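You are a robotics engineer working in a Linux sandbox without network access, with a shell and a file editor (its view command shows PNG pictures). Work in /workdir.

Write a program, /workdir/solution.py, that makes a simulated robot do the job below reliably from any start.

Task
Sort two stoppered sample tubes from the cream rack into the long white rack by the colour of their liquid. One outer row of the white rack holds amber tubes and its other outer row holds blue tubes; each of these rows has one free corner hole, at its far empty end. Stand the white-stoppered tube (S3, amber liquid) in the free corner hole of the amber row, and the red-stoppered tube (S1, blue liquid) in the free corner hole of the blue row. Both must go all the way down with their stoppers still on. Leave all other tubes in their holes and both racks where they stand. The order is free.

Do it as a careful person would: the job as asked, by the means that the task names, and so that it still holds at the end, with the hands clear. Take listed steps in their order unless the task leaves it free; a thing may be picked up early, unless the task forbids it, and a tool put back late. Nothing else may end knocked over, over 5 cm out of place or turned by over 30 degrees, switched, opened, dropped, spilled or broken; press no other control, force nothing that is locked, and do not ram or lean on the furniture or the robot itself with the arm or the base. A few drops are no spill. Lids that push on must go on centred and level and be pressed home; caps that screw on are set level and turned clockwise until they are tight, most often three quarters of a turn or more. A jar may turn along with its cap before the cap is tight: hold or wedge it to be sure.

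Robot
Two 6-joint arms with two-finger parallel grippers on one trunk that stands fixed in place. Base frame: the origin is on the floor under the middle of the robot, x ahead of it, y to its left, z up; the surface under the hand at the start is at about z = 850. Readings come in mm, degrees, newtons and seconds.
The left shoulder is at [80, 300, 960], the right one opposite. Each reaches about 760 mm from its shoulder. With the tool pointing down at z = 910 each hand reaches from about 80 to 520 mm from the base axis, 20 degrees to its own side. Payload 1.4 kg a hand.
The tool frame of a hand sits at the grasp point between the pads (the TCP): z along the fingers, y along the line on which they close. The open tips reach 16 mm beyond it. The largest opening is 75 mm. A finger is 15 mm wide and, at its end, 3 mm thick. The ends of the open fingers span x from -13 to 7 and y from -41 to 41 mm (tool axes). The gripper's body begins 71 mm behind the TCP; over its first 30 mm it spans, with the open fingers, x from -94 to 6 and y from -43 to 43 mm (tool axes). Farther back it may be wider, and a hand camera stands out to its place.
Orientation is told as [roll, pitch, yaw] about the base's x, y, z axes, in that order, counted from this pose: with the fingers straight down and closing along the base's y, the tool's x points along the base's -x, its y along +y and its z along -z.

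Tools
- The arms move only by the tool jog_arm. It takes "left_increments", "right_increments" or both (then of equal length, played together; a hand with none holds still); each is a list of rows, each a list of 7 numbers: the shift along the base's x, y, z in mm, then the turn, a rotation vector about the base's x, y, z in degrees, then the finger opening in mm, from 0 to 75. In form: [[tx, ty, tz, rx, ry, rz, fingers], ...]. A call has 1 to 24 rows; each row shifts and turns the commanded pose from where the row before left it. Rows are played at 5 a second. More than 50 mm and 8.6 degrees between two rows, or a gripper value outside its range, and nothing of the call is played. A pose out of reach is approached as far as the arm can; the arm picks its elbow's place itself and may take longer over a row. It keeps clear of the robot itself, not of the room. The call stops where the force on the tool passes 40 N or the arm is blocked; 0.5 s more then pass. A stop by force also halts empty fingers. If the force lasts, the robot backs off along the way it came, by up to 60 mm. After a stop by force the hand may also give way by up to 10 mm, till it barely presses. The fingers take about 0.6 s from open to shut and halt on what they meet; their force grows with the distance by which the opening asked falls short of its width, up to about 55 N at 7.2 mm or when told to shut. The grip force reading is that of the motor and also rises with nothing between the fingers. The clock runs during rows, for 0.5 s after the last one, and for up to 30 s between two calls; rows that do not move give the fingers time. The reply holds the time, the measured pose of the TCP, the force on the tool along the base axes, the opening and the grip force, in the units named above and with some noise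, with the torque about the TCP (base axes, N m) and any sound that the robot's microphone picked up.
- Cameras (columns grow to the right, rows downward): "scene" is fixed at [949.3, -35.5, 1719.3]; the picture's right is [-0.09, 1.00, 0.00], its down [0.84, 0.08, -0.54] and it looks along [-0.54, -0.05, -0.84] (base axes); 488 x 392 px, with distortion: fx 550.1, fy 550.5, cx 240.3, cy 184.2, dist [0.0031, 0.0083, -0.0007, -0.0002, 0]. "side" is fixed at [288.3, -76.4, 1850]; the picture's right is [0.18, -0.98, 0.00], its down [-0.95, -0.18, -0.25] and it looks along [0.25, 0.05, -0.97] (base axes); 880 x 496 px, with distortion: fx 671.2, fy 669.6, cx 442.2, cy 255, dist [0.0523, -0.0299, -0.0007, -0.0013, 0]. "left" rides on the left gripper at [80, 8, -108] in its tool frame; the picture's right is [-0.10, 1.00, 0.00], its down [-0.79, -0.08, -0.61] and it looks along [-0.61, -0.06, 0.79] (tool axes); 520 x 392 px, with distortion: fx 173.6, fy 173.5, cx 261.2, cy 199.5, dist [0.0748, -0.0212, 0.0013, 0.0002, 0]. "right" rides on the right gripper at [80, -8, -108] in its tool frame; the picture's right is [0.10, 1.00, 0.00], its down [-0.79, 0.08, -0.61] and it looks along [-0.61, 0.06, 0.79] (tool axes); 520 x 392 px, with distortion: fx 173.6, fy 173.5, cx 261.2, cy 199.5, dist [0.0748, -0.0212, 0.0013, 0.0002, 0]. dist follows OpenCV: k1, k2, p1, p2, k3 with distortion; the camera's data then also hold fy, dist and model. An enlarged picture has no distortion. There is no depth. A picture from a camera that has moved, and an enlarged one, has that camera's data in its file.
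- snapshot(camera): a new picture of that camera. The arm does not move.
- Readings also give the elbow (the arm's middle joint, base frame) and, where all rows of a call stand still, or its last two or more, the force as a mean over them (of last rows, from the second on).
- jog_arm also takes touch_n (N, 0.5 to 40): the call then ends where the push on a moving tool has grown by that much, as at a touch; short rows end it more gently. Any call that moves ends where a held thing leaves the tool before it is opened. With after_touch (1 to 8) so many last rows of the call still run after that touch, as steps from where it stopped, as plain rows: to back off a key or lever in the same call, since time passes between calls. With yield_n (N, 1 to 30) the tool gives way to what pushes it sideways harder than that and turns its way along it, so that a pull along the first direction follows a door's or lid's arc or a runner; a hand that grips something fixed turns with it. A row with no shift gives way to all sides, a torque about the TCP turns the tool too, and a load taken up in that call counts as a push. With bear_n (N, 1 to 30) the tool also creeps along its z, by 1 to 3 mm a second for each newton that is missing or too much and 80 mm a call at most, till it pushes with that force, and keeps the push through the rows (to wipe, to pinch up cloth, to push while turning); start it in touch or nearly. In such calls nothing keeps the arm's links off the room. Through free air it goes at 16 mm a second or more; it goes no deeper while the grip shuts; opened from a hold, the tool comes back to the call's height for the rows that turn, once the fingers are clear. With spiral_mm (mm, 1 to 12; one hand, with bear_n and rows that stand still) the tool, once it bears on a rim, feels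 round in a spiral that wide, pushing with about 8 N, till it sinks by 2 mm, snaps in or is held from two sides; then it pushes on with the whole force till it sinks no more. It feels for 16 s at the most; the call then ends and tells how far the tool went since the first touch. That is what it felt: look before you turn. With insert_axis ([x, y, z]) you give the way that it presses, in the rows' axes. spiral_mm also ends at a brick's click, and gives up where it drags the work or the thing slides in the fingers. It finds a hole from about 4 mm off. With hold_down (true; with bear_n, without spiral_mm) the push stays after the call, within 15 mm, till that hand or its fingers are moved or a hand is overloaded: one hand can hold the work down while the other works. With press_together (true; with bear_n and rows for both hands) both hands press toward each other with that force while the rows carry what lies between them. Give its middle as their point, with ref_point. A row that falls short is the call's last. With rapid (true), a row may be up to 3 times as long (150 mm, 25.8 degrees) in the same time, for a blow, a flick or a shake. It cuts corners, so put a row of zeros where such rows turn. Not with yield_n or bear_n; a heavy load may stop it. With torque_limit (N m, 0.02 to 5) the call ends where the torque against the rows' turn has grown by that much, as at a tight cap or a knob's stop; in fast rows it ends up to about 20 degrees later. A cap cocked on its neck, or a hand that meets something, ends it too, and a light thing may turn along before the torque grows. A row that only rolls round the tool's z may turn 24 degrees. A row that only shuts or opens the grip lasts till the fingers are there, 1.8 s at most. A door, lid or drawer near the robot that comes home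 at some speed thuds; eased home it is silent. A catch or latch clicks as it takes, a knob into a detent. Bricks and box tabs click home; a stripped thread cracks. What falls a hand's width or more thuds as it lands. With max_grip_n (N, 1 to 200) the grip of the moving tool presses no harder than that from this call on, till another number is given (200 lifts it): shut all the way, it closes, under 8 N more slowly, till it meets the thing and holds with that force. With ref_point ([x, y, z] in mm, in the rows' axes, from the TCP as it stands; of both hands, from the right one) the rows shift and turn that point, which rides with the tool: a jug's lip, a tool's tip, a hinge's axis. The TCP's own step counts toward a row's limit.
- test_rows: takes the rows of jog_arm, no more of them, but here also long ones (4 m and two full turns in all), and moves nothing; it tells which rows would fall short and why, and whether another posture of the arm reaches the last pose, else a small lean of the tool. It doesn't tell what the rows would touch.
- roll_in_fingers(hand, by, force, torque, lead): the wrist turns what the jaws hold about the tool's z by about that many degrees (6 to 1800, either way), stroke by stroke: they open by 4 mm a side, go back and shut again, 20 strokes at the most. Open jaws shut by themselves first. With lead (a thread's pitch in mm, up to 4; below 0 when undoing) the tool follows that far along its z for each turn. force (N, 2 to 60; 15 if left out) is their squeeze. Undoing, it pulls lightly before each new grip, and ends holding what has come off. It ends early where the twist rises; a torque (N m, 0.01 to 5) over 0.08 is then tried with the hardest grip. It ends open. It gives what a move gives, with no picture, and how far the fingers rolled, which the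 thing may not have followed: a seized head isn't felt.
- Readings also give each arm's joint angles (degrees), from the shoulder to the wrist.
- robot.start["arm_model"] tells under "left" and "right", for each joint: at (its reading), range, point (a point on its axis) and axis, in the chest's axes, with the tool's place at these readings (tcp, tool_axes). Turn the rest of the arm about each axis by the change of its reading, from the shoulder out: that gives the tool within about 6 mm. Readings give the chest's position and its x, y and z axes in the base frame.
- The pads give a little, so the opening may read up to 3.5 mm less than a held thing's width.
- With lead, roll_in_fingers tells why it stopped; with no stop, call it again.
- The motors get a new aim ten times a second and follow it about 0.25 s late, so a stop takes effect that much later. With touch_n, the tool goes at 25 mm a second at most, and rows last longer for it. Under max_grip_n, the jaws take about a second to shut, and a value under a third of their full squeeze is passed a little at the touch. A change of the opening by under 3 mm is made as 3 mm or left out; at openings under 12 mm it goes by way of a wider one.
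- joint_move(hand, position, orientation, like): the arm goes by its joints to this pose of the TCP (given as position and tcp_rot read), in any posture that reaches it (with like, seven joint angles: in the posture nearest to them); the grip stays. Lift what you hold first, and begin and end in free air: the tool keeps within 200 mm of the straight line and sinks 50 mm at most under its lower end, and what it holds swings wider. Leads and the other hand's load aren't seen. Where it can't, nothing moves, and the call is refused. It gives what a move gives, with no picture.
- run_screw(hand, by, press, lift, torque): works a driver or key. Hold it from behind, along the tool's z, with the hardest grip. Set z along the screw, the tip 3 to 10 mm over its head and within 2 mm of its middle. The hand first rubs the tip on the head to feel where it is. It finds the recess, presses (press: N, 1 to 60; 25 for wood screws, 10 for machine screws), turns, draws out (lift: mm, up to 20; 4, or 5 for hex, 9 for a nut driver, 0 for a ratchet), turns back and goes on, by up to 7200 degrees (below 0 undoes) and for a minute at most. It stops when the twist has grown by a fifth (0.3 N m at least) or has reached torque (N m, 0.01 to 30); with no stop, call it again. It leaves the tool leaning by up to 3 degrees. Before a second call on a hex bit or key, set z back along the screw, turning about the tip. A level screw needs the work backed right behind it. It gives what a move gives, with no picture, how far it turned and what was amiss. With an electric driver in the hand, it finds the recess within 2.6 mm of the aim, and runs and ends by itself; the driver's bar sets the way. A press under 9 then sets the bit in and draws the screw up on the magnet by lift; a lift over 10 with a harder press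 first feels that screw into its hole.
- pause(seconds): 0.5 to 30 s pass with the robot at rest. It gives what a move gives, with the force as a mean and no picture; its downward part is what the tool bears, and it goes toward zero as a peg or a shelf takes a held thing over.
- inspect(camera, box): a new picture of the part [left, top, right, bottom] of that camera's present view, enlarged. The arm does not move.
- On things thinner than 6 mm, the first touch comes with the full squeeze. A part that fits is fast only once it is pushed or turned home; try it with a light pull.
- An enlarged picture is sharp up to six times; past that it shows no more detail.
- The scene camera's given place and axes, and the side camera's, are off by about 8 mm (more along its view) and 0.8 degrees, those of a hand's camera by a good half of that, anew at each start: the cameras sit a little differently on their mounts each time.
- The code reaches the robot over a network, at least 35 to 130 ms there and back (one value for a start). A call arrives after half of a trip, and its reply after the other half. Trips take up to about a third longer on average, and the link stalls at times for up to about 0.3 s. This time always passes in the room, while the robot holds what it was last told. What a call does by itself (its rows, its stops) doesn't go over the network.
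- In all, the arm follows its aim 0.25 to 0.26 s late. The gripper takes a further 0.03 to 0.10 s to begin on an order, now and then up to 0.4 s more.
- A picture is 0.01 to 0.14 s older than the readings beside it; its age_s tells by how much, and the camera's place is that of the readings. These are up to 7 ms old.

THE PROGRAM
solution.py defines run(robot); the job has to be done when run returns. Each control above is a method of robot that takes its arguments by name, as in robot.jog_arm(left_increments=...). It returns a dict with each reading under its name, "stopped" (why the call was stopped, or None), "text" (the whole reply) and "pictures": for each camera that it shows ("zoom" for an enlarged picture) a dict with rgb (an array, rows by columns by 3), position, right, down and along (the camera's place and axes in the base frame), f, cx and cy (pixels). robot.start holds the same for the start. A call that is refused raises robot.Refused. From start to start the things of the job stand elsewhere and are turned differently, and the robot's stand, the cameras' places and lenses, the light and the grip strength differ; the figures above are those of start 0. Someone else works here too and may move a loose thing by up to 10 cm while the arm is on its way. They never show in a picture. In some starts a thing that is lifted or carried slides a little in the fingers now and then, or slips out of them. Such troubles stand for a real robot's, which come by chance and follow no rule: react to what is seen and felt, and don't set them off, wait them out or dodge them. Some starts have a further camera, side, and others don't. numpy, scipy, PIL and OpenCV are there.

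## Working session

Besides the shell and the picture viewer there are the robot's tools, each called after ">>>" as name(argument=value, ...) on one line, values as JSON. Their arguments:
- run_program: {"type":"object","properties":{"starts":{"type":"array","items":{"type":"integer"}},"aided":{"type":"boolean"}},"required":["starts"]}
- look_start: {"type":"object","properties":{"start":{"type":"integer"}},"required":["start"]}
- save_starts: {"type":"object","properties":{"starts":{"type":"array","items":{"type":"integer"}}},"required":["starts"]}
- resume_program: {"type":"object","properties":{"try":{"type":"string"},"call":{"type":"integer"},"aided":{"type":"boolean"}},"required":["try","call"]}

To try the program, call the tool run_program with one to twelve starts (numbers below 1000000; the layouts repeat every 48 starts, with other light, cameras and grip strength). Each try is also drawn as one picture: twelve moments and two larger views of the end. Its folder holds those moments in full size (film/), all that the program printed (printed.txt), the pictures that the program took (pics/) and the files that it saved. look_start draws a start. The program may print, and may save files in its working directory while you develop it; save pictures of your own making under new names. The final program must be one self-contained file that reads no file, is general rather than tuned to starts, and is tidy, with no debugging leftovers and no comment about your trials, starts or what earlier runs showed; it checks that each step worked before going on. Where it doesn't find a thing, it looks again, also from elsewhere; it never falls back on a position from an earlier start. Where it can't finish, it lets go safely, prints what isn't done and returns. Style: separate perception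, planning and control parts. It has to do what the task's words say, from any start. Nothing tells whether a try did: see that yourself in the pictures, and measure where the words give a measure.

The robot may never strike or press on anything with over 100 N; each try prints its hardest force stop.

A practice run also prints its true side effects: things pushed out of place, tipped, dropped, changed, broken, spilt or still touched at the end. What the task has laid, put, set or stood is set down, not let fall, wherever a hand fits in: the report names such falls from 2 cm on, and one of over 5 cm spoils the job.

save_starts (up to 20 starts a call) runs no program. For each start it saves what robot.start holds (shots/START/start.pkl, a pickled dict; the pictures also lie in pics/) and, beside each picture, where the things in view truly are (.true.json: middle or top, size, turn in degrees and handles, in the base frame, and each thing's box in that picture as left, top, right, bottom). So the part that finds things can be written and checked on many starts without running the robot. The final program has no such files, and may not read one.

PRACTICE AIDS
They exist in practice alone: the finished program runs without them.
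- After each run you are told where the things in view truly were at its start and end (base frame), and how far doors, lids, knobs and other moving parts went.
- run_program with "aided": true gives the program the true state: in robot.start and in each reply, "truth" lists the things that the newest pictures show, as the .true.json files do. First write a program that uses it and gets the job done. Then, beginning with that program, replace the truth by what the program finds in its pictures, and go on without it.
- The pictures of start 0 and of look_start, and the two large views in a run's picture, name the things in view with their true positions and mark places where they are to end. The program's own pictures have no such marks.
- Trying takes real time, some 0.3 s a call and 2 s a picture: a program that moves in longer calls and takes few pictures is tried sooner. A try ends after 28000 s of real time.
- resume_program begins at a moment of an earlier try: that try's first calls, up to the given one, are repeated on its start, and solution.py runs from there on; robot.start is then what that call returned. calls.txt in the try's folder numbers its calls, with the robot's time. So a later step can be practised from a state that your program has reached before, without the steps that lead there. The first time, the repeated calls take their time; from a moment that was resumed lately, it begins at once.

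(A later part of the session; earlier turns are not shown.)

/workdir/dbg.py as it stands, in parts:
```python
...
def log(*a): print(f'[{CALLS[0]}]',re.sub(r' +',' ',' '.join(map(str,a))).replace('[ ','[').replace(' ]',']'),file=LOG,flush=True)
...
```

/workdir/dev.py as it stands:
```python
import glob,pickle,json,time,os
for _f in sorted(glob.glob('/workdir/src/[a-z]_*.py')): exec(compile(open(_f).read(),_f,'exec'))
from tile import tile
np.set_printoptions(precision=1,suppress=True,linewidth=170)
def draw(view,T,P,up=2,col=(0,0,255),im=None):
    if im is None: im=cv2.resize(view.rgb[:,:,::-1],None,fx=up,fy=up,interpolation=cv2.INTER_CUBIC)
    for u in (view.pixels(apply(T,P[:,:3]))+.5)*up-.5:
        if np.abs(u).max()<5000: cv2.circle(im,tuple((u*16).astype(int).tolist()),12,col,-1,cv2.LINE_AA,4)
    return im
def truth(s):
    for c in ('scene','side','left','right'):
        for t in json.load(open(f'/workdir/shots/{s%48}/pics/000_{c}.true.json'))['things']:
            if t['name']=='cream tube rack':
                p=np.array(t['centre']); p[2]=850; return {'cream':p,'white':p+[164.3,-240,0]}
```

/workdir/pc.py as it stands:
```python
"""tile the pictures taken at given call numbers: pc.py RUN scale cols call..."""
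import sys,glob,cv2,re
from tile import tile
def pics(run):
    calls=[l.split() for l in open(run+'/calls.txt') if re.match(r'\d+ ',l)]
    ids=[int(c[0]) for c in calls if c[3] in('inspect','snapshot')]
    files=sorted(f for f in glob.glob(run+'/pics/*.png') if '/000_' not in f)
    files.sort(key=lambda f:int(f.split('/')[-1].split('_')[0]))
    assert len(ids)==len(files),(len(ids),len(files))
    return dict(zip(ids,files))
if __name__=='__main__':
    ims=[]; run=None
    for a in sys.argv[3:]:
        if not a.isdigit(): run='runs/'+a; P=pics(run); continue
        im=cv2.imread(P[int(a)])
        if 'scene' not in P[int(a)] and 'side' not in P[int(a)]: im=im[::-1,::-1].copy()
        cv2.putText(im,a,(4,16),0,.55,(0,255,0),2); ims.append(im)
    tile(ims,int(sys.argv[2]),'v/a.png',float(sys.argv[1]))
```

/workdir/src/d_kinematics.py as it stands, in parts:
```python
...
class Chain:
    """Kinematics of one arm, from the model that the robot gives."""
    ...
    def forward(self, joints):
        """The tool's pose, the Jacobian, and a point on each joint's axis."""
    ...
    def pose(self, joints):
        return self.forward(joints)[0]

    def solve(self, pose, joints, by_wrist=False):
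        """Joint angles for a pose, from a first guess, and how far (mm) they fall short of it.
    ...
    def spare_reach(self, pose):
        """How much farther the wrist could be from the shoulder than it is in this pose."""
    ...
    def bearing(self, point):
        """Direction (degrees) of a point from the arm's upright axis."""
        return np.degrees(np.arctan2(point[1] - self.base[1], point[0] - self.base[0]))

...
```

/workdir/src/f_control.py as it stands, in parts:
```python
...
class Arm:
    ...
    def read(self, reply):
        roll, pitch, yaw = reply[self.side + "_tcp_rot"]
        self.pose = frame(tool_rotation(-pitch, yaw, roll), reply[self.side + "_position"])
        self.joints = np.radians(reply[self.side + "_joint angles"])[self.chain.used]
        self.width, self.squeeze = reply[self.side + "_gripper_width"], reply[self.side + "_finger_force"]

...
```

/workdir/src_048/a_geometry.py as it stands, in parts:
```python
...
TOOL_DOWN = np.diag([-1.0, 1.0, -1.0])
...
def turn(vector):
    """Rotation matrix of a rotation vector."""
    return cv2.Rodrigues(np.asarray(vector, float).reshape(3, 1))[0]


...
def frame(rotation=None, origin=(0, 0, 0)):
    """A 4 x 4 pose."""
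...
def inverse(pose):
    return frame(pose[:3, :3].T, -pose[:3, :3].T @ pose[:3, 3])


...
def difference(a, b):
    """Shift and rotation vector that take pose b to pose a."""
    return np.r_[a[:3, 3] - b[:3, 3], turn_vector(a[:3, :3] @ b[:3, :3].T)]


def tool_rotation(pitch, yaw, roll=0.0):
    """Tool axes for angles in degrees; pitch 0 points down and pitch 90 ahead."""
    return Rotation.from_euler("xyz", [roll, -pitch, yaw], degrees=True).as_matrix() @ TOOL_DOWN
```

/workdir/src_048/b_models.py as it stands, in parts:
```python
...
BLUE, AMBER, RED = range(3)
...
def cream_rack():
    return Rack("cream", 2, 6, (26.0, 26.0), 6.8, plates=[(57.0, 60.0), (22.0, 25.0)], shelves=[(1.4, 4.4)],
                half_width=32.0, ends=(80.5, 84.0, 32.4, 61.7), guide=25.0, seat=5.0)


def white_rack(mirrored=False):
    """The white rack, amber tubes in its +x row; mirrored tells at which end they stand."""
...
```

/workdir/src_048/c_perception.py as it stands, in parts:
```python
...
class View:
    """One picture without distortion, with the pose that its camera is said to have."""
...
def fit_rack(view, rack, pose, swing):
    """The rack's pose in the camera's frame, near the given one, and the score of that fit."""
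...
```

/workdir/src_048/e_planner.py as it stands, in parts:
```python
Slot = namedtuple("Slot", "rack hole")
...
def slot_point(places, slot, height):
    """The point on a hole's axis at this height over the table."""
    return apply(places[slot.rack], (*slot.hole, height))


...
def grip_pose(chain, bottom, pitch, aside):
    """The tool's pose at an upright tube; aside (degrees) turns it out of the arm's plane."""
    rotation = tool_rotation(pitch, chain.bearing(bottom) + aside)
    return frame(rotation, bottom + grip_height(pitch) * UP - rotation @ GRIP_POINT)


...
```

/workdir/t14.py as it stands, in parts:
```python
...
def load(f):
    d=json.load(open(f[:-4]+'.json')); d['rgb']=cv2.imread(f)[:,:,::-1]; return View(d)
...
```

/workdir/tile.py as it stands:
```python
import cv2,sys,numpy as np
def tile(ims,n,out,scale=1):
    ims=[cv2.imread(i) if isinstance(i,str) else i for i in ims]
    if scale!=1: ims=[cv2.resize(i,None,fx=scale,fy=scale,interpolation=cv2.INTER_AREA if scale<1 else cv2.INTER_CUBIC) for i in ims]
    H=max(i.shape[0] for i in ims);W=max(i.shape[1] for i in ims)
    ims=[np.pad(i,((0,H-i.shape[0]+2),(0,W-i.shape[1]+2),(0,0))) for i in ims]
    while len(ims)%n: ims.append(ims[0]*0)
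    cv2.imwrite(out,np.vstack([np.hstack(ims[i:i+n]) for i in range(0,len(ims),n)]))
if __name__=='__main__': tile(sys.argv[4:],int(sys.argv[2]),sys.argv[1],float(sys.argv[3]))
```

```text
truly, parts that move: vortex mixer speed dial turns from 0 (shut) to 140 (open) degrees: 0 at the start, 0 to 0 on the way, 0 at the end; vortex mixer mode dial turns from 0 (shut) to 100 (open) degrees: 50 at the start, 50 to 50 on the way, 50 at the end; controller power switch turns from -9 (shut) to 9 (open) degrees: -9 at the start, -9 to -9 on the way, -9 at the end; vortex mixer cup slides from 0 (shut) to 3 (open) mm: -0 at the start, -0 to -0 on the way, -0 at the end; colorimeter filter dial turns from 0 (shut) to 110 (open) degrees: 0 at the start, 0 to 0 on the way, 0 at the end
S1 (blue, red stopper) is in its hole
S3 (amber, white stopper) is in its hole

start 32: the program ran to its end; ended at 329 s after 365 calls; force stops 0; side effects: none; picture: runs/050_start32/film.png
truly, at the start (base frame, mm): sample tube middle [437.0, 358.0, 905.0], turned -90.0 degrees; white rack back row hole 15 top [647.0, -2.0, 887.0], turned -90.0 degrees; sample tube middle [437.0, 410.0, 905.0], turned -90.0 degrees; white rack front row hole 1 top [581.0, 210.0, 887.0], turned -90.0 degrees; tube stopper middle [437.0, 410.0, 957.0], turned -90.0 degrees; glass test tube middle [462.0, 383.0, 905.0], turned -90.0 degrees; glass test tube middle [583.0, -2.0, 937.0], turned -90.0 degrees; tube stopper middle [437.0, 358.0, 957.0], turned -90.0 degrees; glass test tube middle [583.0, 13.0, 937.0], turned -90.0 degrees; cream tube rack middle [450.0, 344.0, 881.0], turned -90.0 degrees; vortex mixer speed dial middle [578.0, 598.0, 883.0], turned to 0.0 degrees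 (shut 0.0, open 140.0); vortex mixer mode dial middle [578.0, 653.0, 883.0], turned to 50.0 degrees (shut 0.0, open 100.0); glass test tube middle [583.0, 28.0, 937.0], turned -90.0 degrees; controller power switch middle [637.0, -594.0, 913.0], turned to -9.0 degrees (shut -9.0, open 9.0); glass test tube middle [462.0, 332.0, 905.0], turned -90.0 degrees; glass test tube middle [583.0, 43.0, 937.0], turned -90.0 degrees
truly, at the end (base frame, mm): sample tube middle [646.0, -2.0, 937.0], turned -118.0 degrees; white rack back row hole 15 top [647.0, -2.0, 887.0], turned -90.0 degrees; sample tube middle [582.0, 210.0, 937.0], turned -112.0 degrees; white rack front row hole 1 top [581.0, 210.0, 887.0], turned -90.0 degrees; glass test tube middle [462.0, 384.0, 905.0], turned -90.0 degrees; vortex mixer speed dial middle [578.0, 598.0, 883.0], turned to 0.0 degrees (shut 0.0, open 140.0); vortex mixer mode dial middle [578.0, 653.0, 883.0], turned to 50.0 degrees (shut 0.0, open 100.0); glass test tube middle [462.0, 332.0, 905.0], turned -90.0 degrees; cream tube rack middle [450.0, 344.0, 881.0], turned -90.0 degrees; vortex mixer cup middle [677.0, 625.0, 951.0], slid to -0.0 (shut 0.0, open 3.0); controller power switch middle [637.0, -594.0, 913.0], turned to -9.0 degrees (shut -9.0, open 9.0); blank tube middle [437.0, 280.0, 905.0], turned -90.0 degrees; vortex mixer middle [665.0, 625.0, 893.0], turned -90.0 degrees; colorimeter power switch middle [579.0, 780.0, 881.0], turned to -9.0 degrees (shut -9.0, open 9.0); controller test button middle [635.0, -659.0, 909.0], slid to -0.0 (shut 0.0, open 2.0); tube stopper middle [582.0, 209.0, 989.0], turned -112.0 degrees
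truly, parts that move: vortex mixer speed dial turns from 0 (shut) to 140 (open) degrees: 0 at the start, 0 to 0 on the way, 0 at the end; vortex mixer mode dial turns from 0 (shut) to 100 (open) degrees: 50 at the start, 50 to 50 on the way, 50 at the end; controller power switch turns from -9 (shut) to 9 (open) degrees: -9 at the start, -9 to -9 on the way, -9 at the end; vortex mixer cup slides from 0 (shut) to 3 (open) mm: -0 at the start, -0 to -0 on the way, -0 at the end; colorimeter filter dial turns from 0 (shut) to 110 (open) degrees: 0 at the start, 0 to 0 on the way, 0 at the end; colorimeter power switch turns from -9 (shut) to 9 (open) degrees: -9 at the start, -9 to -9 on the way, -9 at the end; controller test button slides from 0 (shut) to 2 (open) mm: -0 at the start, -0 to -0 on the way, -0 at the end
S1 (blue, red stopper) is in its hole
S3 (amber, white stopper) is in its hole

start 10: the program ran to its end; ended at 327 s after 335 calls; force stops 0; side effects: none; picture: runs/050_start10/film.png
truly, at the start (base frame, mm): sample tube middle [437.0, 118.0, 905.0], turned -90.0 degrees; white rack back row hole 15 top [647.0, -243.0, 887.0], turned -90.0 degrees; sample tube middle [437.0, 170.0, 905.0], turned -90.0 degrees; white rack front row hole 1 top [581.0, -31.0, 887.0], turned -90.0 degrees; tube stopper middle [437.0, 170.0, 957.0], turned -90.0 degrees; glass test tube middle [462.0, 143.0, 905.0], turned -90.0 degrees; glass test tube middle [583.0, -243.0, 937.0], turned -90.0 degrees; tube stopper middle [437.0, 118.0, 957.0], turned -90.0 degrees; cream tube rack middle [450.0, 104.0, 881.0], turned -90.0 degrees; glass test tube middle [583.0, -228.0, 937.0], turned -90.0 degrees; glass test tube middle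 [583.0, -213.0, 937.0], turned -90.0 degrees; glass test tube middle [583.0, -198.0, 937.0], turned -90.0 degrees; glass test tube middle [462.0, 92.0, 905.0], turned -90.0 degrees; glass test tube middle [582.0, -182.0, 937.0], turned -90.0 degrees; glass test tube middle [582.0, -167.0, 937.0], turned -90.0 degrees; glass test tube middle [582.0, -152.0, 937.0], turned -90.0 degrees
truly, at the end (base frame, mm): sample tube middle [646.0, -243.0, 937.0], turned -133.0 degrees; white rack back row hole 15 top [647.0, -243.0, 887.0], turned -90.0 degrees; sample tube middle [581.0, -31.0, 937.0], turned -86.0 degrees; white rack front row hole 1 top [581.0, -31.0, 887.0], turned -90.0 degrees; tube stopper middle [646.0, -243.0, 989.0], turned -133.0 degrees; glass test tube middle [583.0, -243.0, 937.0], turned -90.0 degrees; glass test tube middle [583.0, -228.0, 937.0], turned -90.0 degrees; glass test tube middle [583.0, -213.0, 937.0], turned -90.0 degrees; glass test tube middle [583.0, -198.0, 937.0], turned -90.0 degrees; vortex mixer speed dial middle [578.0, 598.0, 883.0], turned to 0.0 degrees (shut 0.0, open 140.0); glass test tube middle [582.0, -182.0, 937.0], turned -90.0 degrees; vortex mixer mode dial middle [578.0, 653.0, 883.0], turned to 50.0 degrees (shut 0.0, open 100.0); glass test tube middle [582.0, -167.0, 937.0], turned -90.0 degrees; glass test tube middle [582.0, -152.0, 937.0], turned -90.0 degrees; vortex mixer cup middle [677.0, 625.0, 951.0], slid to -0.0 (shut 0.0, open 3.0); controller power switch middle [637.0, -594.0, 913.0], turned to -9.0 degrees (shut -9.0, open 9.0)
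truly, parts that move: vortex mixer speed dial turns from 0 (shut) to 140 (open) degrees: 0 at the start, 0 to 0 on the way, 0 at the end; vortex mixer mode dial turns from 0 (shut) to 100 (open) degrees: 50 at the start, 50 to 50 on the way, 50 at the end; vortex mixer cup slides from 0 (shut) to 3 (open) mm: -0 at the start, -0 to -0 on the way, -0 at the end; controller power switch turns from -9 (shut) to 9 (open) degrees: -9 at the start, -9 to -9 on the way, -9 at the end
S1 (blue, red stopper) is in its hole
S3 (amber, white stopper) is in its hole
```

```bash
cd /workdir; awk -F'[][]' '$2>=55' runs/050_start39/log.txt | grep -v "tube \[" | sed -e 's/ sp [0-9]*//' -e 's/ lead \[[^]]*\]//' -e 's/ in \[[^]]*\]//' | cut -c1-130 | head -40
```

```text
[55] C 11.0 g dz 11.7 z 12.0 off [0.7 0.3] g [0.7 -0.1] tip [0.7 0.3] aim [0 0] None [86]
[55] << draw_out None
[58] l white [0.46, 0.9] tip [-126.8 -91.5 132.8] lean [31.5 -11.7] w 11.9 spare 21 place [708.2 -54.4 838.5] tilt [-3.6 -3.8 0.]
[61] r white [0.75, 1.08] grip pt [-183.2 -244.3 274.6] pitch 52.2 w 75.1 spare 22 place [715.5 -53.4 843.1] tilt [0.3 -1.5 0.]
[61] >> place
[64] >> align
[66] l white [0.97] tip [-110. 12.3 67.8] lean [12. -0.] w 11.9 spare 7 
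[68] l white [0.18, 0.96] tip [-12.9 0.5 62.6] lean [-1.4 1.2] w 11.9 spare -2 
[70] l white [0.33, 1.02] tip [-11.5 5. 11.] lean [2.1 -1.3] w 11.9 spare 0 
[72] l white [0.95] tip [4.6 -0.9 55.3] lean [-2.4 1.] w 11.9 spare -3 
[72] << align None
[79] TROUBLE the two cameras don't agree on the tube None
[79] << draw_out None
[84] models [0.97]
[84] search side cream None (array([554.2, 187.4, 856.8]), array([-1.5, -0.3, 0.3]))
[86] models [0.73, 0.73, 0.7, 0.7]
[86] search side white None (array([718.3, -47.1, 853.6]), array([0.3, -0.3, 0.5]))
[89] l white [0.46, 0.85] tip [-265.1 99.7 76.2] lean [32.1 -12.4] w 11.9 spare 22 place [708.9 -53.3 838.9] tilt [-3.7 -3.8 0.]
[92] r white [0.73, 1.08] grip pt [-213.6 -0.8 257.5] pitch 52.1 w 75.1 spare 19 place [715.1 -53.5 843.1] tilt [0.2 -1.5 0.]
[92] >> place
[95] >> align
[97] l white [0.98] tip [-107.6 15.4 69.6] lean [11.7 0.3] w 11.9 spare 6 
[99] l white [1.03] tip [-18.9 4.3 38.2] lean [0.9 -0.5] w 11.9 spare -1 
[101] l white [1.03] tip [-8.7 4.2 38.2] lean [-0.4 0.] w 11.9 spare -2 
[103] l white [0.31, 1.01] tip [-6.9 3.3 18.6] lean [-0.1 -0.1] w 11.9 spare -1 
[103] << align None
[110] M -6.0 g dz -15.5 z -1.3 off [-5.8 3.] g [-4.8 2.5] tip [-6.3 3.] aim [0 0]-2 [50. 89.] [13 94]
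[114] M 2.2 g dz 27.2 z 26.8 off [-3. 2.7] g [-5. 3.6] tip [-2.9 2.6] aim [0 0]-2 [50. 84.] [16 96]
[118] M -6.0 g dz -24.8 z 1.5 off [-4.9 3.] g [-4.8 2.8] tip [-4.9 3.] aim [0 0]-1 [33. 83.] [13 94]
[122] M 1.4 g dz 15.5 z 17.3 off [-6.3 3.] g [-7.2 3.5] tip [-6.2 2.9] aim [0 0]-1 [34. 87.] [19 96]
[126] M -6.0 g dz -17.3 z -1.2 off [-6.7 2.2] g [-6.3 2.] tip [-7.2 2.3] aim [0 0]-2 [47. 87.] [14 93]
[130] M 2.2 g dz 27.5 z 27.3 off [-5.7 3.3] g [-6.8 4.3] tip [-5.6 3.2] aim [0 0]-3 [34. 88.] [9 96]
[134] M -6.0 g dz -35.0 z -8.2 off [-6.6 2.4] g [-4.6 1.5] tip [-7. 2.6] aim [0 0]-2 [50. 92.] [13 93]
[138] TROUBLE the two cameras don't agree on the tube None
[138] << draw_out None
[139] SLOW 175.4371211528778
[139] TEXT heard: pop
[140] SLOW 55.44276547431946
[140] 0, TRAVEL_Z + 10)))
 reply = self.robot.jog_arm(**{self.side + "_increments": rows[first:first + 24]}, **options)
```

```bash
cd /workdir && cat > t52.py <<'EOF'
import re,glob,numpy as np
rows=[]
for f in sorted(glob.glob('runs/04[18]_*/log.txt')+glob.glob('runs/050_*/log.txt')):
    for m in re.finditer(r'\] M (\S+) (.) dz (\S+) z (\S+) off \[(\S+) (\S+)\].*sp (\S+)',open(f).read()):
        rows.append([float(m.group(i)) for i in (1,3,4,5,6,7)])
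R=np.array(rows); R=R[R[:,2]>-4]
for lo,hi in ((-9,0),(0,4),(4,8),(8,14),(14,22),(22,40),(40,80),(80,200)):
    s=R[(R[:,5]>=lo)&(R[:,5]<hi)]
    if len(s): print(lo,hi,len(s),'dz err rms',np.sqrt(((s[:,1]-s[:,0])**2).mean()).round(1),'off rms',np.sqrt((s[:,3:5]**2).sum(1).mean()).round(1))
EOF
python t52.py; for r in 041_start1 050_start31 050_start35 050_start29 048_start3; do echo $r; grep -E "plan|<< hover" -B1 runs/$r/log.txt | grep -E "plan|M " | sed -e 's/.*M .* sp \([-0-9]*\).*/sp\1/' -e 's/.*plan//' | tr '\n' ';'; echo; done; grep -B6 -A3 STOPPED runs/050_start31/log.txt | grep -v "tube \[" | sed -e 's/ lead \[[^]]*\]//' -e 's/ in \[[^]]*\]//' | cut -c1-130
```

```text
-9 0 15 dz err rms 14.4 off rms 4.9
0 4 11 dz err rms 4.4 off rms 2.2
4 8 2 dz err rms 2.1 off rms 1.4
8 14 11 dz err rms 2.1 off rms 1.2
14 22 13 dz err rms 1.6 off rms 1.0
22 40 72 dz err rms 1.8 off rms 1.0
40 80 161 dz err rms 1.6 off rms 1.0
80 200 176 dz err rms 1.4 off rms 1.1
041_start1
 left (12, 74, 0, 16); right (83, 78, -16, 0); left (12, 74, 0, 16);sp30; left None; right (32, 74, -8, 0); right (31, 76, -8, 0);sp26;
050_start31
 left (7, 72, 0, 8); right None; left (7, 72, 0, 8);sp35; left None; right None; left None; right (103, 80, -8, 0); right (100, 80, -8, 0);sp10;
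050_start35
 left (69, 80, 0, 24); right (11, 72, -16, 0); right (11, 72, -16, 0);sp19; left None; right (25, 74, 0, 0); right (25, 74, 0, 0);sp-2;
050_start29
 left (10, 70, 0, 16); right (45, 74, -16, 0); left (10, 70, 0, 16);sp57; left None; right (13, 72, -8, -8); right (12, 72, -8, -8);sp51;
048_start3
 left (10, 70, 0, 16); right (72, 72, -16, 0); left (9, 70, 0, -8);sp47;sp46; left None; right (39, 68, -8, 0); right (19, 74, -8, -8); left None; right (18, 72, -8, 0); right (18, 72, -8, 0);sp51;
[241] >> place
[244] >> align
[246] r white [0.72] tip [-75.8 -26.6 53.1] lean [11.6 3.5] w 11.5 spare 8 
[250] TROUBLE the right camera doesn't see the white rack where it should be [0.05, 0.09, 0.07, 0.1, 0.13]
[251] STOPPED stopped in row 1 (right hand): the force on the tool passed its limit at 40 N (the readings are from after the stop)
[251] TROUBLE the right arm was stopped: stopped in row 1 (right hand): the force on the tool passed its limit at 40 N (the readin
[257] models [0.92]
[257] search side cream None (array([587.4, 252. , 852.6]), array([-0.1, 0. , 0.2]))
```

```bash
cd /workdir && python - <<'EOF'
from dev import *
np.set_printoptions(precision=1,suppress=True,linewidth=200)
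st=pickle.load(open('shots/0/start.pkl','rb'))
c=Chain(st,'right'); print(c.points,c.axes,c.hub,c.link,c.span,np.degrees(c.limits).T,sep='\n')
cream,white=cream_rack(),white_rack()
C={h:Chain(st,h) for h in ('left','right')}
out=[]
for s in range(40):
    tr=truth(s); places={r:frame(None,tr[r.name]) for r in (cream,white)}; o=[]
    for col in (BLUE,AMBER):
        b=slot_point(places,Slot(white,white.goals[col]),111)
        o.append([max(ch.spare_reach(grip_pose(ch,b,p,0)) for ch in C.values()) for p in (70,76,80,86,92,98)])
    out.append((o[1][0],s,np.array(o).round().astype(int).ravel(),b[:2]))
for o in sorted(out,key=lambda o:o[0])[:13]: print(*o[1:])
EOF
```

```text
[[  60.  -300.1  919. ]
 [  80.  -300.   959.9]
 [ 199.3 -299.5 1195.4]
 [ 441.1 -298.4 1123.7]
 [ 479.5 -298.3 1049.2]
 [ 439.5 -298.7 1014.5]]
[[ 0.  0.  1.]
 [-0.  1.  0.]
 [-0.  1.  0.]
 [-0.  1.  0.]
 [-1. -0.  0.]
 [-0. -0. -1.]]
[ -44.     0.  -166.3]
73.93444844947719
512.703220513961
[[-148.  -88.    2.  -88.    2. -118.]
 [ 173.  118.  175.   88.  178.  118.]]
27 [-27  -7   6  22  35  44 -61 -41 -29 -13  -1   8] [ 821.5 -155.9]
37 [-23  -3   9  25  38  47 -57 -37 -25 -10   3  11] [ 817.5 -155.9]
5 [-29 -10   3  19  31  40 -48 -29 -16  -1  12  21] [ 820.5 -255.9]
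31 [ 21  41  54  71  84  94 -36 -17  -4  12  24  33] [ 783.5 -105.9]
1 [ 19  39  52  69  83  92 -12   8  20  36  49  59] [ 768.5 -155.9]
35 [ 8 28 41 58 71 81 -8 12 25 41 54 64] [ 776.5 -255.9]
39 [ 36  56  69  87 100 110   6  26  38  55  68  78] [ 748.5 -155.9]
3 [ 41  61  75  92 106 116  11  31  44  61  74  84] [ 742.5 -155.9]
29 [ 43  64  77  95 109 119  14  34  47  63  77  86] [ 739.5 -155.9]
12 [ 93 115 129 147 162 173  41  61  74  92 106 116] [ 696.5 -108.9]
32 [157 179 194 215 232 245  47  67  80  98 112 122] [646.5  -1.9]
17 [ 61  82  95 113 127 137  49  70  83 101 115 125] [ 713.5 -255.9]
30 [154 176 191 212 229 242  54  75  88 106 120 130] [646.5 -20.9]
```

```bash
cd /workdir && awk -F'[][]' '$2<66' runs/050_start39/log.txt | grep -E "plan|mount|GRIP|tube \[|\] C |search|l cream" | sed -e 's/ lead \[[^]]*\]//' | cut -c1-140 | tail -22
```

```text
[20] l cream [0.78, 0.82] w 75.1 spare 108 place [554.1 191.7 835.4] tilt [-4. -4.4 0.]
[23] l cream [0.84, 0.85] w 75.1 spare 101 place [551.9 190.7 837.6] tilt [-3.2 -3.8 0.]
[23] plan left (10, 70, 0, 16)
[23] plan right (27, 80, -16, 0)
[27] l cream [0.86, 0.89] w 75.1 spare 129 place [550.4 189.1 837.] tilt [-3.3 -4.6 0.]
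[27] plan left (10, 70, 0, 16)
[29] l cream [0.68] grip pt [-3. -5. 152.4] pitch 71.1 w 44.1 spare 203 
[31] l cream [0.88] grip pt [-4.6 -0.1 125.9] pitch 68.7 w 44.1 spare 211 
[33] l cream [0.87] grip pt [-0.5 0.2 121.9] pitch 69.0 w 44.1 spare 209 
[35] l cream [0.85] grip pt [0.1 0.4 104.7] pitch 69.9 w 29.0 spare 223 
[37] l cream [0.87] grip pt [-0.3 0.3 88.3] pitch 69.6 w 29.0 spare 230 
[39] l cream [0.84] grip pt [0.2 -0.2 78.3] pitch 69.6 w 29.0 spare 233 
[41] l cream [0.84] grip pt [-0.4 -0.1 73.5] pitch 69.5 w 29.0 spare 235 
[42] GRIP 11.9 9.8
[45] C 11.0 g dz 11.9 z -43.3 off [-0.9 0.3] g [-1. 0.2] tip [-0.9 0.3] aim [0 0] in [-10.5 0.6 84.5] sp 233 None [79]
[47] C 11.0 g dz 10.2 z -33.3 off [0. 0.2] g [-0.1 0.1] tip [0. 0.2] aim [0 0] in [-10.5 0.6 84.5] sp 227 None [85]
[49] C 11.0 g dz 11.4 z -21.8 off [0.5 0.2] g [0.4 0.1] tip [0.6 0.2] aim [0 0] in [-10.5 0.6 84.5] sp 222 None [84]
[51] C 11.0 g dz 11.3 z -10.5 off [0.1 -0.9] g [-0.1 -0.9] tip [0.1 -0.9] aim [0 0] in [-10.5 0.6 84.5] sp 218 None [85]
[53] C 11.0 g dz 11.1 z 0.4 off [0.2 0.9] g [-0.2 0.7] tip [0.2 0.9] aim [0 0] in [-10.5 0.6 84.5] sp 212 None [86]
[55] C 11.0 g dz 11.7 z 12.0 off [0.7 0.3] g [0.7 -0.1] tip [0.7 0.3] aim [0 0] in [-10.5 0.6 84.5] sp 204 None [86]
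[62]  tube [77.] 0.71 moved tip [2.1 -0. 0.3] top [0.9 -0.7 0.3]
[64]  tube [85. 72.] 0.81 moved tip [-0.3 0.2 -0.1] top [-0.1 0.3 -0.1]
```

```bash
cd /workdir && python - <<'EOF'
from t14 import *
np.set_printoptions(precision=1,suppress=True,linewidth=200)
st=pickle.load(open('shots/39/start.pkl','rb')); c=Chain(st,'left')
P=pics('runs/050_start39')
T0=frame(tool_rotation(-st['left_tcp_rot'][1],st['left_tcp_rot'][2],st['left_tcp_rot'][0]),st['left_position'])
m=inverse(T0)@View(st['pictures']['left']).pose
for k in (41,55,66,68,72,99,101,103,108,112):
    T=load(P[k]).pose@inverse(m); e=Rotation.from_matrix(T[:3,:3]@TOOL_DOWN).as_euler('xyz',degrees=True)
    print(k,T[:3,3],e,'bearing',round(c.bearing(T[:3,3])),'spare',round(c.spare_reach(T)))
print(c.points[1],c.span)
EOF
```

```text
41 [535.7 256.7 919.4] [  8.1 -64.6 -12.6] bearing -5 spare 235
55 [536.4 256.2 986.7] [  8.9 -64.8 -13.6] bearing -5 spare 204
66 [ 584.1   73.  1090.1] [  5.4 -52.9 -10. ] bearing -23 spare 8
68 [ 669.2   62.1 1067. ] [  9.7 -64.  -12.7] bearing -21 spare -2
72 [ 683.1   60.6 1075.2] [  9.1 -67.5 -12.9] bearing -21 spare -3
99 [ 667.7   63.4 1061.6] [ 10.7 -63.3 -13.5] bearing -21 spare 0
101 [ 678.    63.2 1058.9] [ 10.2 -64.3 -14. ] bearing -21 spare -2
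103 [ 683.3   58.6 1052. ] [  9.6 -65.4 -13.6] bearing -21 spare -1
108 [ 686.2   57.7 1032.6] [ 10.5 -63.6 -14.1] bearing -21 spare -2
112 [ 684.6   59.3 1059.9] [  9.  -66.3 -12.6] bearing -21 spare -2
[ 80.  299.9 960. ] 512.8150116587551
```

```bash
cd /workdir && cat dev.py | head -30; cat > t53.py <<'EOF'
from t14 import *
import re,sys
np.set_printoptions(precision=1,suppress=True,linewidth=200)
cream,white=cream_rack(),white_rack()
def data(run,s,side):
    st=pickle.load(open(f'shots/{s}/start.pkl','rb')); c=Chain(st,side); tr=truth(s)
    T0=frame(tool_rotation(-st[side+'_tcp_rot'][1],st[side+'_tcp_rot'][2],st[side+'_tcp_rot'][0]),st[side+'_position'])
    m=inverse(T0)@View(st['pictures'][side]).pose
    L=open(f'runs/{run}/log.txt').read(); P=pics('runs/'+run); out=[]
    mt=np.array(re.findall(rf'mount {side} True \[(.*?)\]',L)[0].split(),float); M=frame(m[:3,:3],mt)
    for k,name in re.findall(rf'\[(\d+)\] {side[0]} (white|cream) \[',L):
        v=load(P[int(k)]); rack=white if name=='white' else cream; W=frame(None,tr[name])
        p,sc=fit_rack(v,rack,inverse(v.pose)@W,0.15)
        if sc<.75: continue
        T=v.pose@inverse(m); true=W@inverse(p)@inverse(M)
        q=c.solve(T,np.r_[np.radians(c.bearing(T[:3,3])),c.home[1:3],0,c.home[4:]])[0]
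        out.append((int(k),q,T,true))
    return c,out
if __name__=='__main__':
  for run,s,side in (('050_start39',39,'left'),('050_start29',29,'right')):
    c,D=data(run,s,side); D=D[::max(1,len(D)//11)]
    def res(x): return np.array([difference(true,c.pose(q+x[:6]))*(1,1,1,200,200,200) for k,q,T,true in D]).ravel()
    f=optimize.least_squares(res,np.zeros(6),loss='soft_l1'); print(run,np.degrees(f.x))
    for (k,q,T,true),r in zip(D,f.fun.reshape(-1,6)):
        d=difference(true,T); print(k,'elbow',round(np.degrees(q[2])),'err',d[:3],np.degrees(d[3:]),'res',r[:3],np.degrees(r[3:]/200))
EOF
python t53.py
```

```text
import glob,pickle,json,time,os
for _f in sorted(glob.glob('/workdir/src/[a-z]_*.py')): exec(compile(open(_f).read(),_f,'exec'))
from tile import tile
np.set_printoptions(precision=1,suppress=True,linewidth=170)
def draw(view,T,P,up=2,col=(0,0,255),im=None):
    if im is None: im=cv2.resize(view.rgb[:,:,::-1],None,fx=up,fy=up,interpolation=cv2.INTER_CUBIC)
    for u in (view.pixels(apply(T,P[:,:3]))+.5)*up-.5:
        if np.abs(u).max()<5000: cv2.circle(im,tuple((u*16).astype(int).tolist()),12,col,-1,cv2.LINE_AA,4)
    return im
def truth(s):
    for c in ('scene','side','left','right'):
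        for t in json.load(open(f'/workdir/shots/{s%48}/pics/000_{c}.true.json'))['things']:
            if t['name']=='cream tube rack':
                p=np.array(t['centre']); p[2]=850; return {'cream':p,'white':p+[164.3,-240,0]}
050_start39 [-0.2 -3.9  3.9 -4.7 -0.9  2.8]
20 elbow 91 err [-1.9 -3.6 14.6] [-4.  -4.4  1.6] res [-0.7 -0.7  2. ] [ 0.  -0.3  0. ]
23 elbow 88 err [-0.9 -2.5 12.4] [-3.2 -3.9  1.7] res [ 0.3  0.5 -0.1] [-0.3 -0.1 -0.2]
27 elbow 98 err [-0.4 -1.1 13. ] [-3.2 -4.6  1.5] res [0.7 2.1 2.5] [-0.2 -0.2 -0.2]
29 elbow 120 err [-7.3 -0.3 20.3] [-3.7 -4.7  0.7] res [0.  2.  3.9] [-0.3 -0.3  0.2]
31 elbow 122 err [-7.1 -2.3 19.6] [-3.7 -4.5  0.5] res [-0.2  0.2  2.4] [-0.3 -0.2 -0. ]
33 elbow 122 err [-7.3 -1.8 19.7] [-3.7 -4.6  0.5] res [-0.3  0.6  2.1] [-0.3 -0.2 -0. ]
35 elbow 125 err [-7.5 -1.3 20.1] [-3.7 -4.5  0.4] res [-0.3  1.   1.7] [-0.3 -0.2 -0. ]
37 elbow 127 err [-7.2 -0.7 20.1] [-3.7 -4.4  0.6] res [-0.1  1.7  1.1] [-0.3 -0.   0.1]
39 elbow 128 err [-7.4 -0.5 20.3] [-3.7 -4.5  0.7] res [-0.3  1.9  0.9] [-0.3 -0.1  0.2]
41 elbow 129 err [-7.2 -1.  20.3] [-3.7 -4.5  0.5] res [-0.2  1.4  0.6] [-0.3 -0.1  0.1]
58 elbow 49 err [ 0.7 -5.  11.4] [-3.6 -3.9  2.1] res [-0.  -1.2 -2.1] [ 0.2 -0.3  0. ]
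66 elbow 38 err [-3.5 -3.8 15.5] [-4.8 -3.8  0.9] res [-3.6 -0.8 -7.7] [ 0.1 -0.1 -0.1]
70 elbow 28 err [-13.9  -2.5  13.6] [-4.7 -3.9  0.4] res [-15.4   0.8 -15.3] [ 0.1 -0.1 -0.2]
72 elbow 20 err [-9.3 -3.3 16.9] [-4.7 -3.5  0.2] res [ -9.9  -0.6 -13.3] [ 0.1  0.3 -0.1]
89 elbow 49 err [ 0.4 -5.9 11. ] [-3.7 -3.8  2.1] res [-0.5 -2.  -2.3] [ 0.1 -0.3 -0. ]
97 elbow 37 err [-3.7 -3.9 15.5] [-4.8 -3.7  1. ] res [-3.9 -0.9 -7.8] [ 0.1 -0.1 -0.1]
99 elbow 26 err [-12.9  -3.1  14.2] [-4.8 -3.9  0.3] res [-13.8  -0.2 -14.4] [ 0.1 -0.1 -0.2]
101 elbow 22 err [-15.   -2.2  16.5] [-4.9 -4.2  0.3] res [-16.2   0.9 -13. ] [-0.  -0.4 -0.1]
103 elbow 26 err [-18.    1.3   3.9] [-4.3 -2.8  0.3] res [-18.8   4.2 -25.8] [ 0.6  1.  -0.1]
050_start29 [-1.7  4.8 -6.3  6.3 -1.8 -2. ]
59 elbow 57 err [ 11.   -7.  -16.3] [-2.9  4.   0.5] res [ 2.7  1.2 -0.5] [-0.   0.2 -0.4]
168 elbow 59 err [  9.7 -12.8 -15.7] [-4.2  2.8  0.9] res [ 0.2 -3.6  2.6] [-0.7 -0.3  0. ]
170 elbow 63 err [ 15.8  -8.9 -22.7] [-5.   2.4  0.9] res [-1.2 -2.8  5.2] [-0.3  0.2  0.4]
322 elbow 59 err [  6.6  -3.2 -16.3] [-0.8  4.8  1. ] res [ 3.3  8.2 -0.8] [0.3 0.2 0. ]
```

```bash
cd /workdir && ls runs/050_start39/film; sed -n '103p;110p;130p' runs/050_start39/calls.txt; python - <<'EOF'
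import pickle,numpy as np
np.set_printoptions(precision=1,suppress=True,linewidth=200)
for s in (0,39,29):
    st=pickle.load(open(f'/workdir/shots/{s}/start.pkl','rb')); m=st['arm_model']['left']
    print(s,st['chest position'],m['at'],np.array(m['point'])[[1,3,4]].ravel(),m['tcp'],st['left_position'])
print(m['range'], m.keys())
EOF
```

```text
00_0s.png
01_13s.png
02_34s.png
03_46s.png
04_59s.png
05_71s.png
06_90s.png
07_103s.png
08_120s.png
09_139s.png
10_166s.png
11_184s.png
103 149.3 s inspect
110 153.3 s inspect
130 168.7 s inspect
0 [0.0, -0.1, 959.9] [0.26, 26.65, 0.0, 93.22, 60.12, 90.43, -0.27] [ 80.  299.9   0.  198.4 299.4 236.  440.7 298.3 166. ] [396.8, 300.0, -74.3] [396.8, 300.0, 885.6]
39 [-0.0, -0.0, 960.0] [0.14, 26.58, 0.0, 92.72, 61.5, 89.47, -0.34] [ 80.  299.9   0.  198.1 299.6 236.1 441.2 299.  168.5] [393.8, 297.9, -71.2] [393.8, 298.0, 888.9]
29 [-0.1, -0.1, 960.0] [0.45, 26.82, 0.0, 93.24, 59.37, 90.47, -0.22] [ 80.  299.8   0.  199.1 298.9 235.6 441.2 297.  164.8] [399.6, 298.8, -75.9] [399.7, 298.7, 884.1]
[[-148.0, 173.0], [-88.0, 118.0], [0.0, 0.0], [2.0, 175.0], [-88.0, 88.0], [2.0, 178.0], [-118.0, 118.0]] dict_keys(['at', 'range', 'point', 'axis', 'slides', 'tcp', 'tool_axes'])
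```

View /workdir/runs/050_start39/film/10_166s.png

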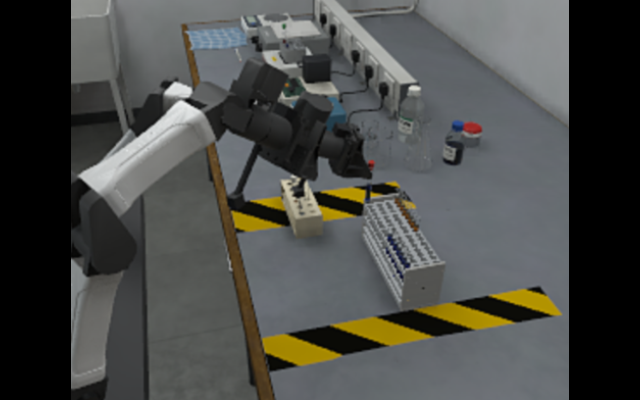

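```bash
cd /workdir && cat > t54.py <<'EOF'
from t53 import *
def data2(run,s,side):
    st=pickle.load(open(f'shots/{s}/start.pkl','rb')); c=Chain(st,side); tr=truth(s)
    T0=frame(tool_rotation(-st[side+'_tcp_rot'][1],st[side+'_tcp_rot'][2],st[side+'_tcp_rot'][0]),st[side+'_position'])
    m=inverse(T0)@View(st['pictures'][side]).pose
    L=open(f'runs/{run}/log.txt').read(); P=pics('runs/'+run); out=[]; E=None
    mt=np.array(re.findall(rf'mount {side} True \[(.*?)\]',L)[0].split(),float); M=frame(m[:3,:3],mt)
    for k,name,rest in re.findall(rf'\[(\d+)\] {side[0]} (white|cream) \[(.*)',L):
        v=load(P[int(k)]); rack=white if name=='white' else cream; W=frame(None,tr[name]); T=v.pose@inverse(m)
        t=re.search(r'tilt \[(.*?)\]',rest)
        if t: E=np.radians(np.array(t.group(1).split(),float))
        p,sc=fit_rack(v,rack,inverse(frame(turn(E)@T[:3,:3],T[:3,3])@M)@W,0.15)
        if sc<.7: continue
        q=c.solve(T,np.r_[np.radians(c.bearing(T[:3,3])),c.home[1:3],0,c.home[4:]])[0]
        out.append((int(k),q,T,W@inverse(p)@inverse(M)))
    return c,out
def sag(c,q):
    _,_,p=c.forward(q); r=np.hypot(*(p[:,:2]-c.base[:2]).T); tool=np.hypot(*(c.pose(q)[:2,3]-c.base[:2]))
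    com=(r[4]+tool)/2
    return np.array([(r[2]-r[1])*.5+(r[3]-r[1])*.6+(com-r[1]),(r[3]-r[2])*.6+(com-r[2])])/1000
for run,s,side in (('050_start39',39,'left'),('050_start29',29,'right'),('050_start29',29,'left'),('050_start35',35,'right'),('048_start3',3,'right'),('050_start31',31,'right')):
    c,D=data2(run,s,side); pickle.dump(D,open(f'v/{run}{side}.pkl','wb'))
    def res(x): return np.array([difference(true,c.pose(q+x[:6]+np.r_[0,sag(c,q)*x[6:8],0,0,0])@frame(None,x[8:11]))*(1,1,1,200,200,200) for k,q,T,true in D]).ravel()
    f=optimize.least_squares(lambda x:np.r_[res(x),x[8:11]/3,x[6:8]*20],np.zeros(11),loss='soft_l1',x_scale=[.01]*8+[1]*3); R=res(f.x).reshape(-1,6)
    print(run,side,len(D),np.degrees(f.x[:8]),f.x[8:],'rms',np.sqrt((R**2).mean(0)))
    print('   ',[(round(np.degrees(q[2])),round(c.spare_reach(true)-c.spare_reach(T))) for k,q,T,true in sorted(D,key=lambda d:d[1][2])[::max(1,len(D)//12)]])
EOF
python t54.py
```

```text
050_start39 left 19 [ 0.2 -2.5  2.2 -4.5 -0.6  3.   1.5 -2. ] [  5.4   5.1 -10.6] rms [4.6 2.2 5.3 1.1 2.2 0.4]
    [(20, 14), (22, 23), (23, 18), (26, 27), (26, 20), (28, 22), (37, 11), (38, 11), (49, 8), (49, 8), (88, 11), (91, 11), (98, 11), (120, 13), (122, 14), (122, 14), (125, 15), (127, 15), (128, 15)]
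050_start29 right 4 [-1.8  4.8 -4.4  4.9 -1.8 -2.1 -1.5  1.7] [-6.7  0.4 -0.1] rms [0.8 4.5 0.7 1.3 0.9 0.9]
    [(57, -12), (59, -11), (59, -14), (63, -11)]
050_start29 left 16 [-0.5  2.3 -2.   2.8  0.2 -3.2 -0.5  1.1] [-6.7 -3.8  4.8] rms [2.2 2.4 1.2 0.9 0.7 0.6]
    [(40, -13), (53, -15), (55, -12), (55, -13), (57, -10), (57, -14), (61, -15), (93, -9), (97, -9), (105, -8), (128, -11), (132, -11), (134, -13), (136, -13), (138, -14), (139, -14)]
050_start35 right 24 [ 0.2 -1.1  0.8 -2.6  0.6  0.6  0.4  1. ] [ 2.7  3.2 -4.9] rms [1.1 1.5 1.1 1.  0.7 1.2]
    [(21, 7), (37, 7), (47, 4), (47, 5), (47, 7), (56, 7), (63, 7), (66, 7), (67, 8), (82, 8), (85, 8), (86, 9)]
048_start3 right 6 [-1.7  5.  -5.5  7.3 -1.3  1.  -1.   0.9] [-4.3  0.1  5.6] rms [0.9 6.7 1.  1.  0.4 0.3]
    [(48, -15), (59, -12), (60, -12), (61, -14), (62, -12), (63, -11)]
050_start31 right 7 [-0.6  3.8 -4.5  4.7 -1.3  0.4 -0.7  0.9] [-3.1 -2.7  3.5] rms [1.1 3.7 1.  0.8 0.3 0.6]
    [(37, -9), (38, -9), (49, -7), (54, -9), (56, -9), (56, -7), (56, -9)]
```

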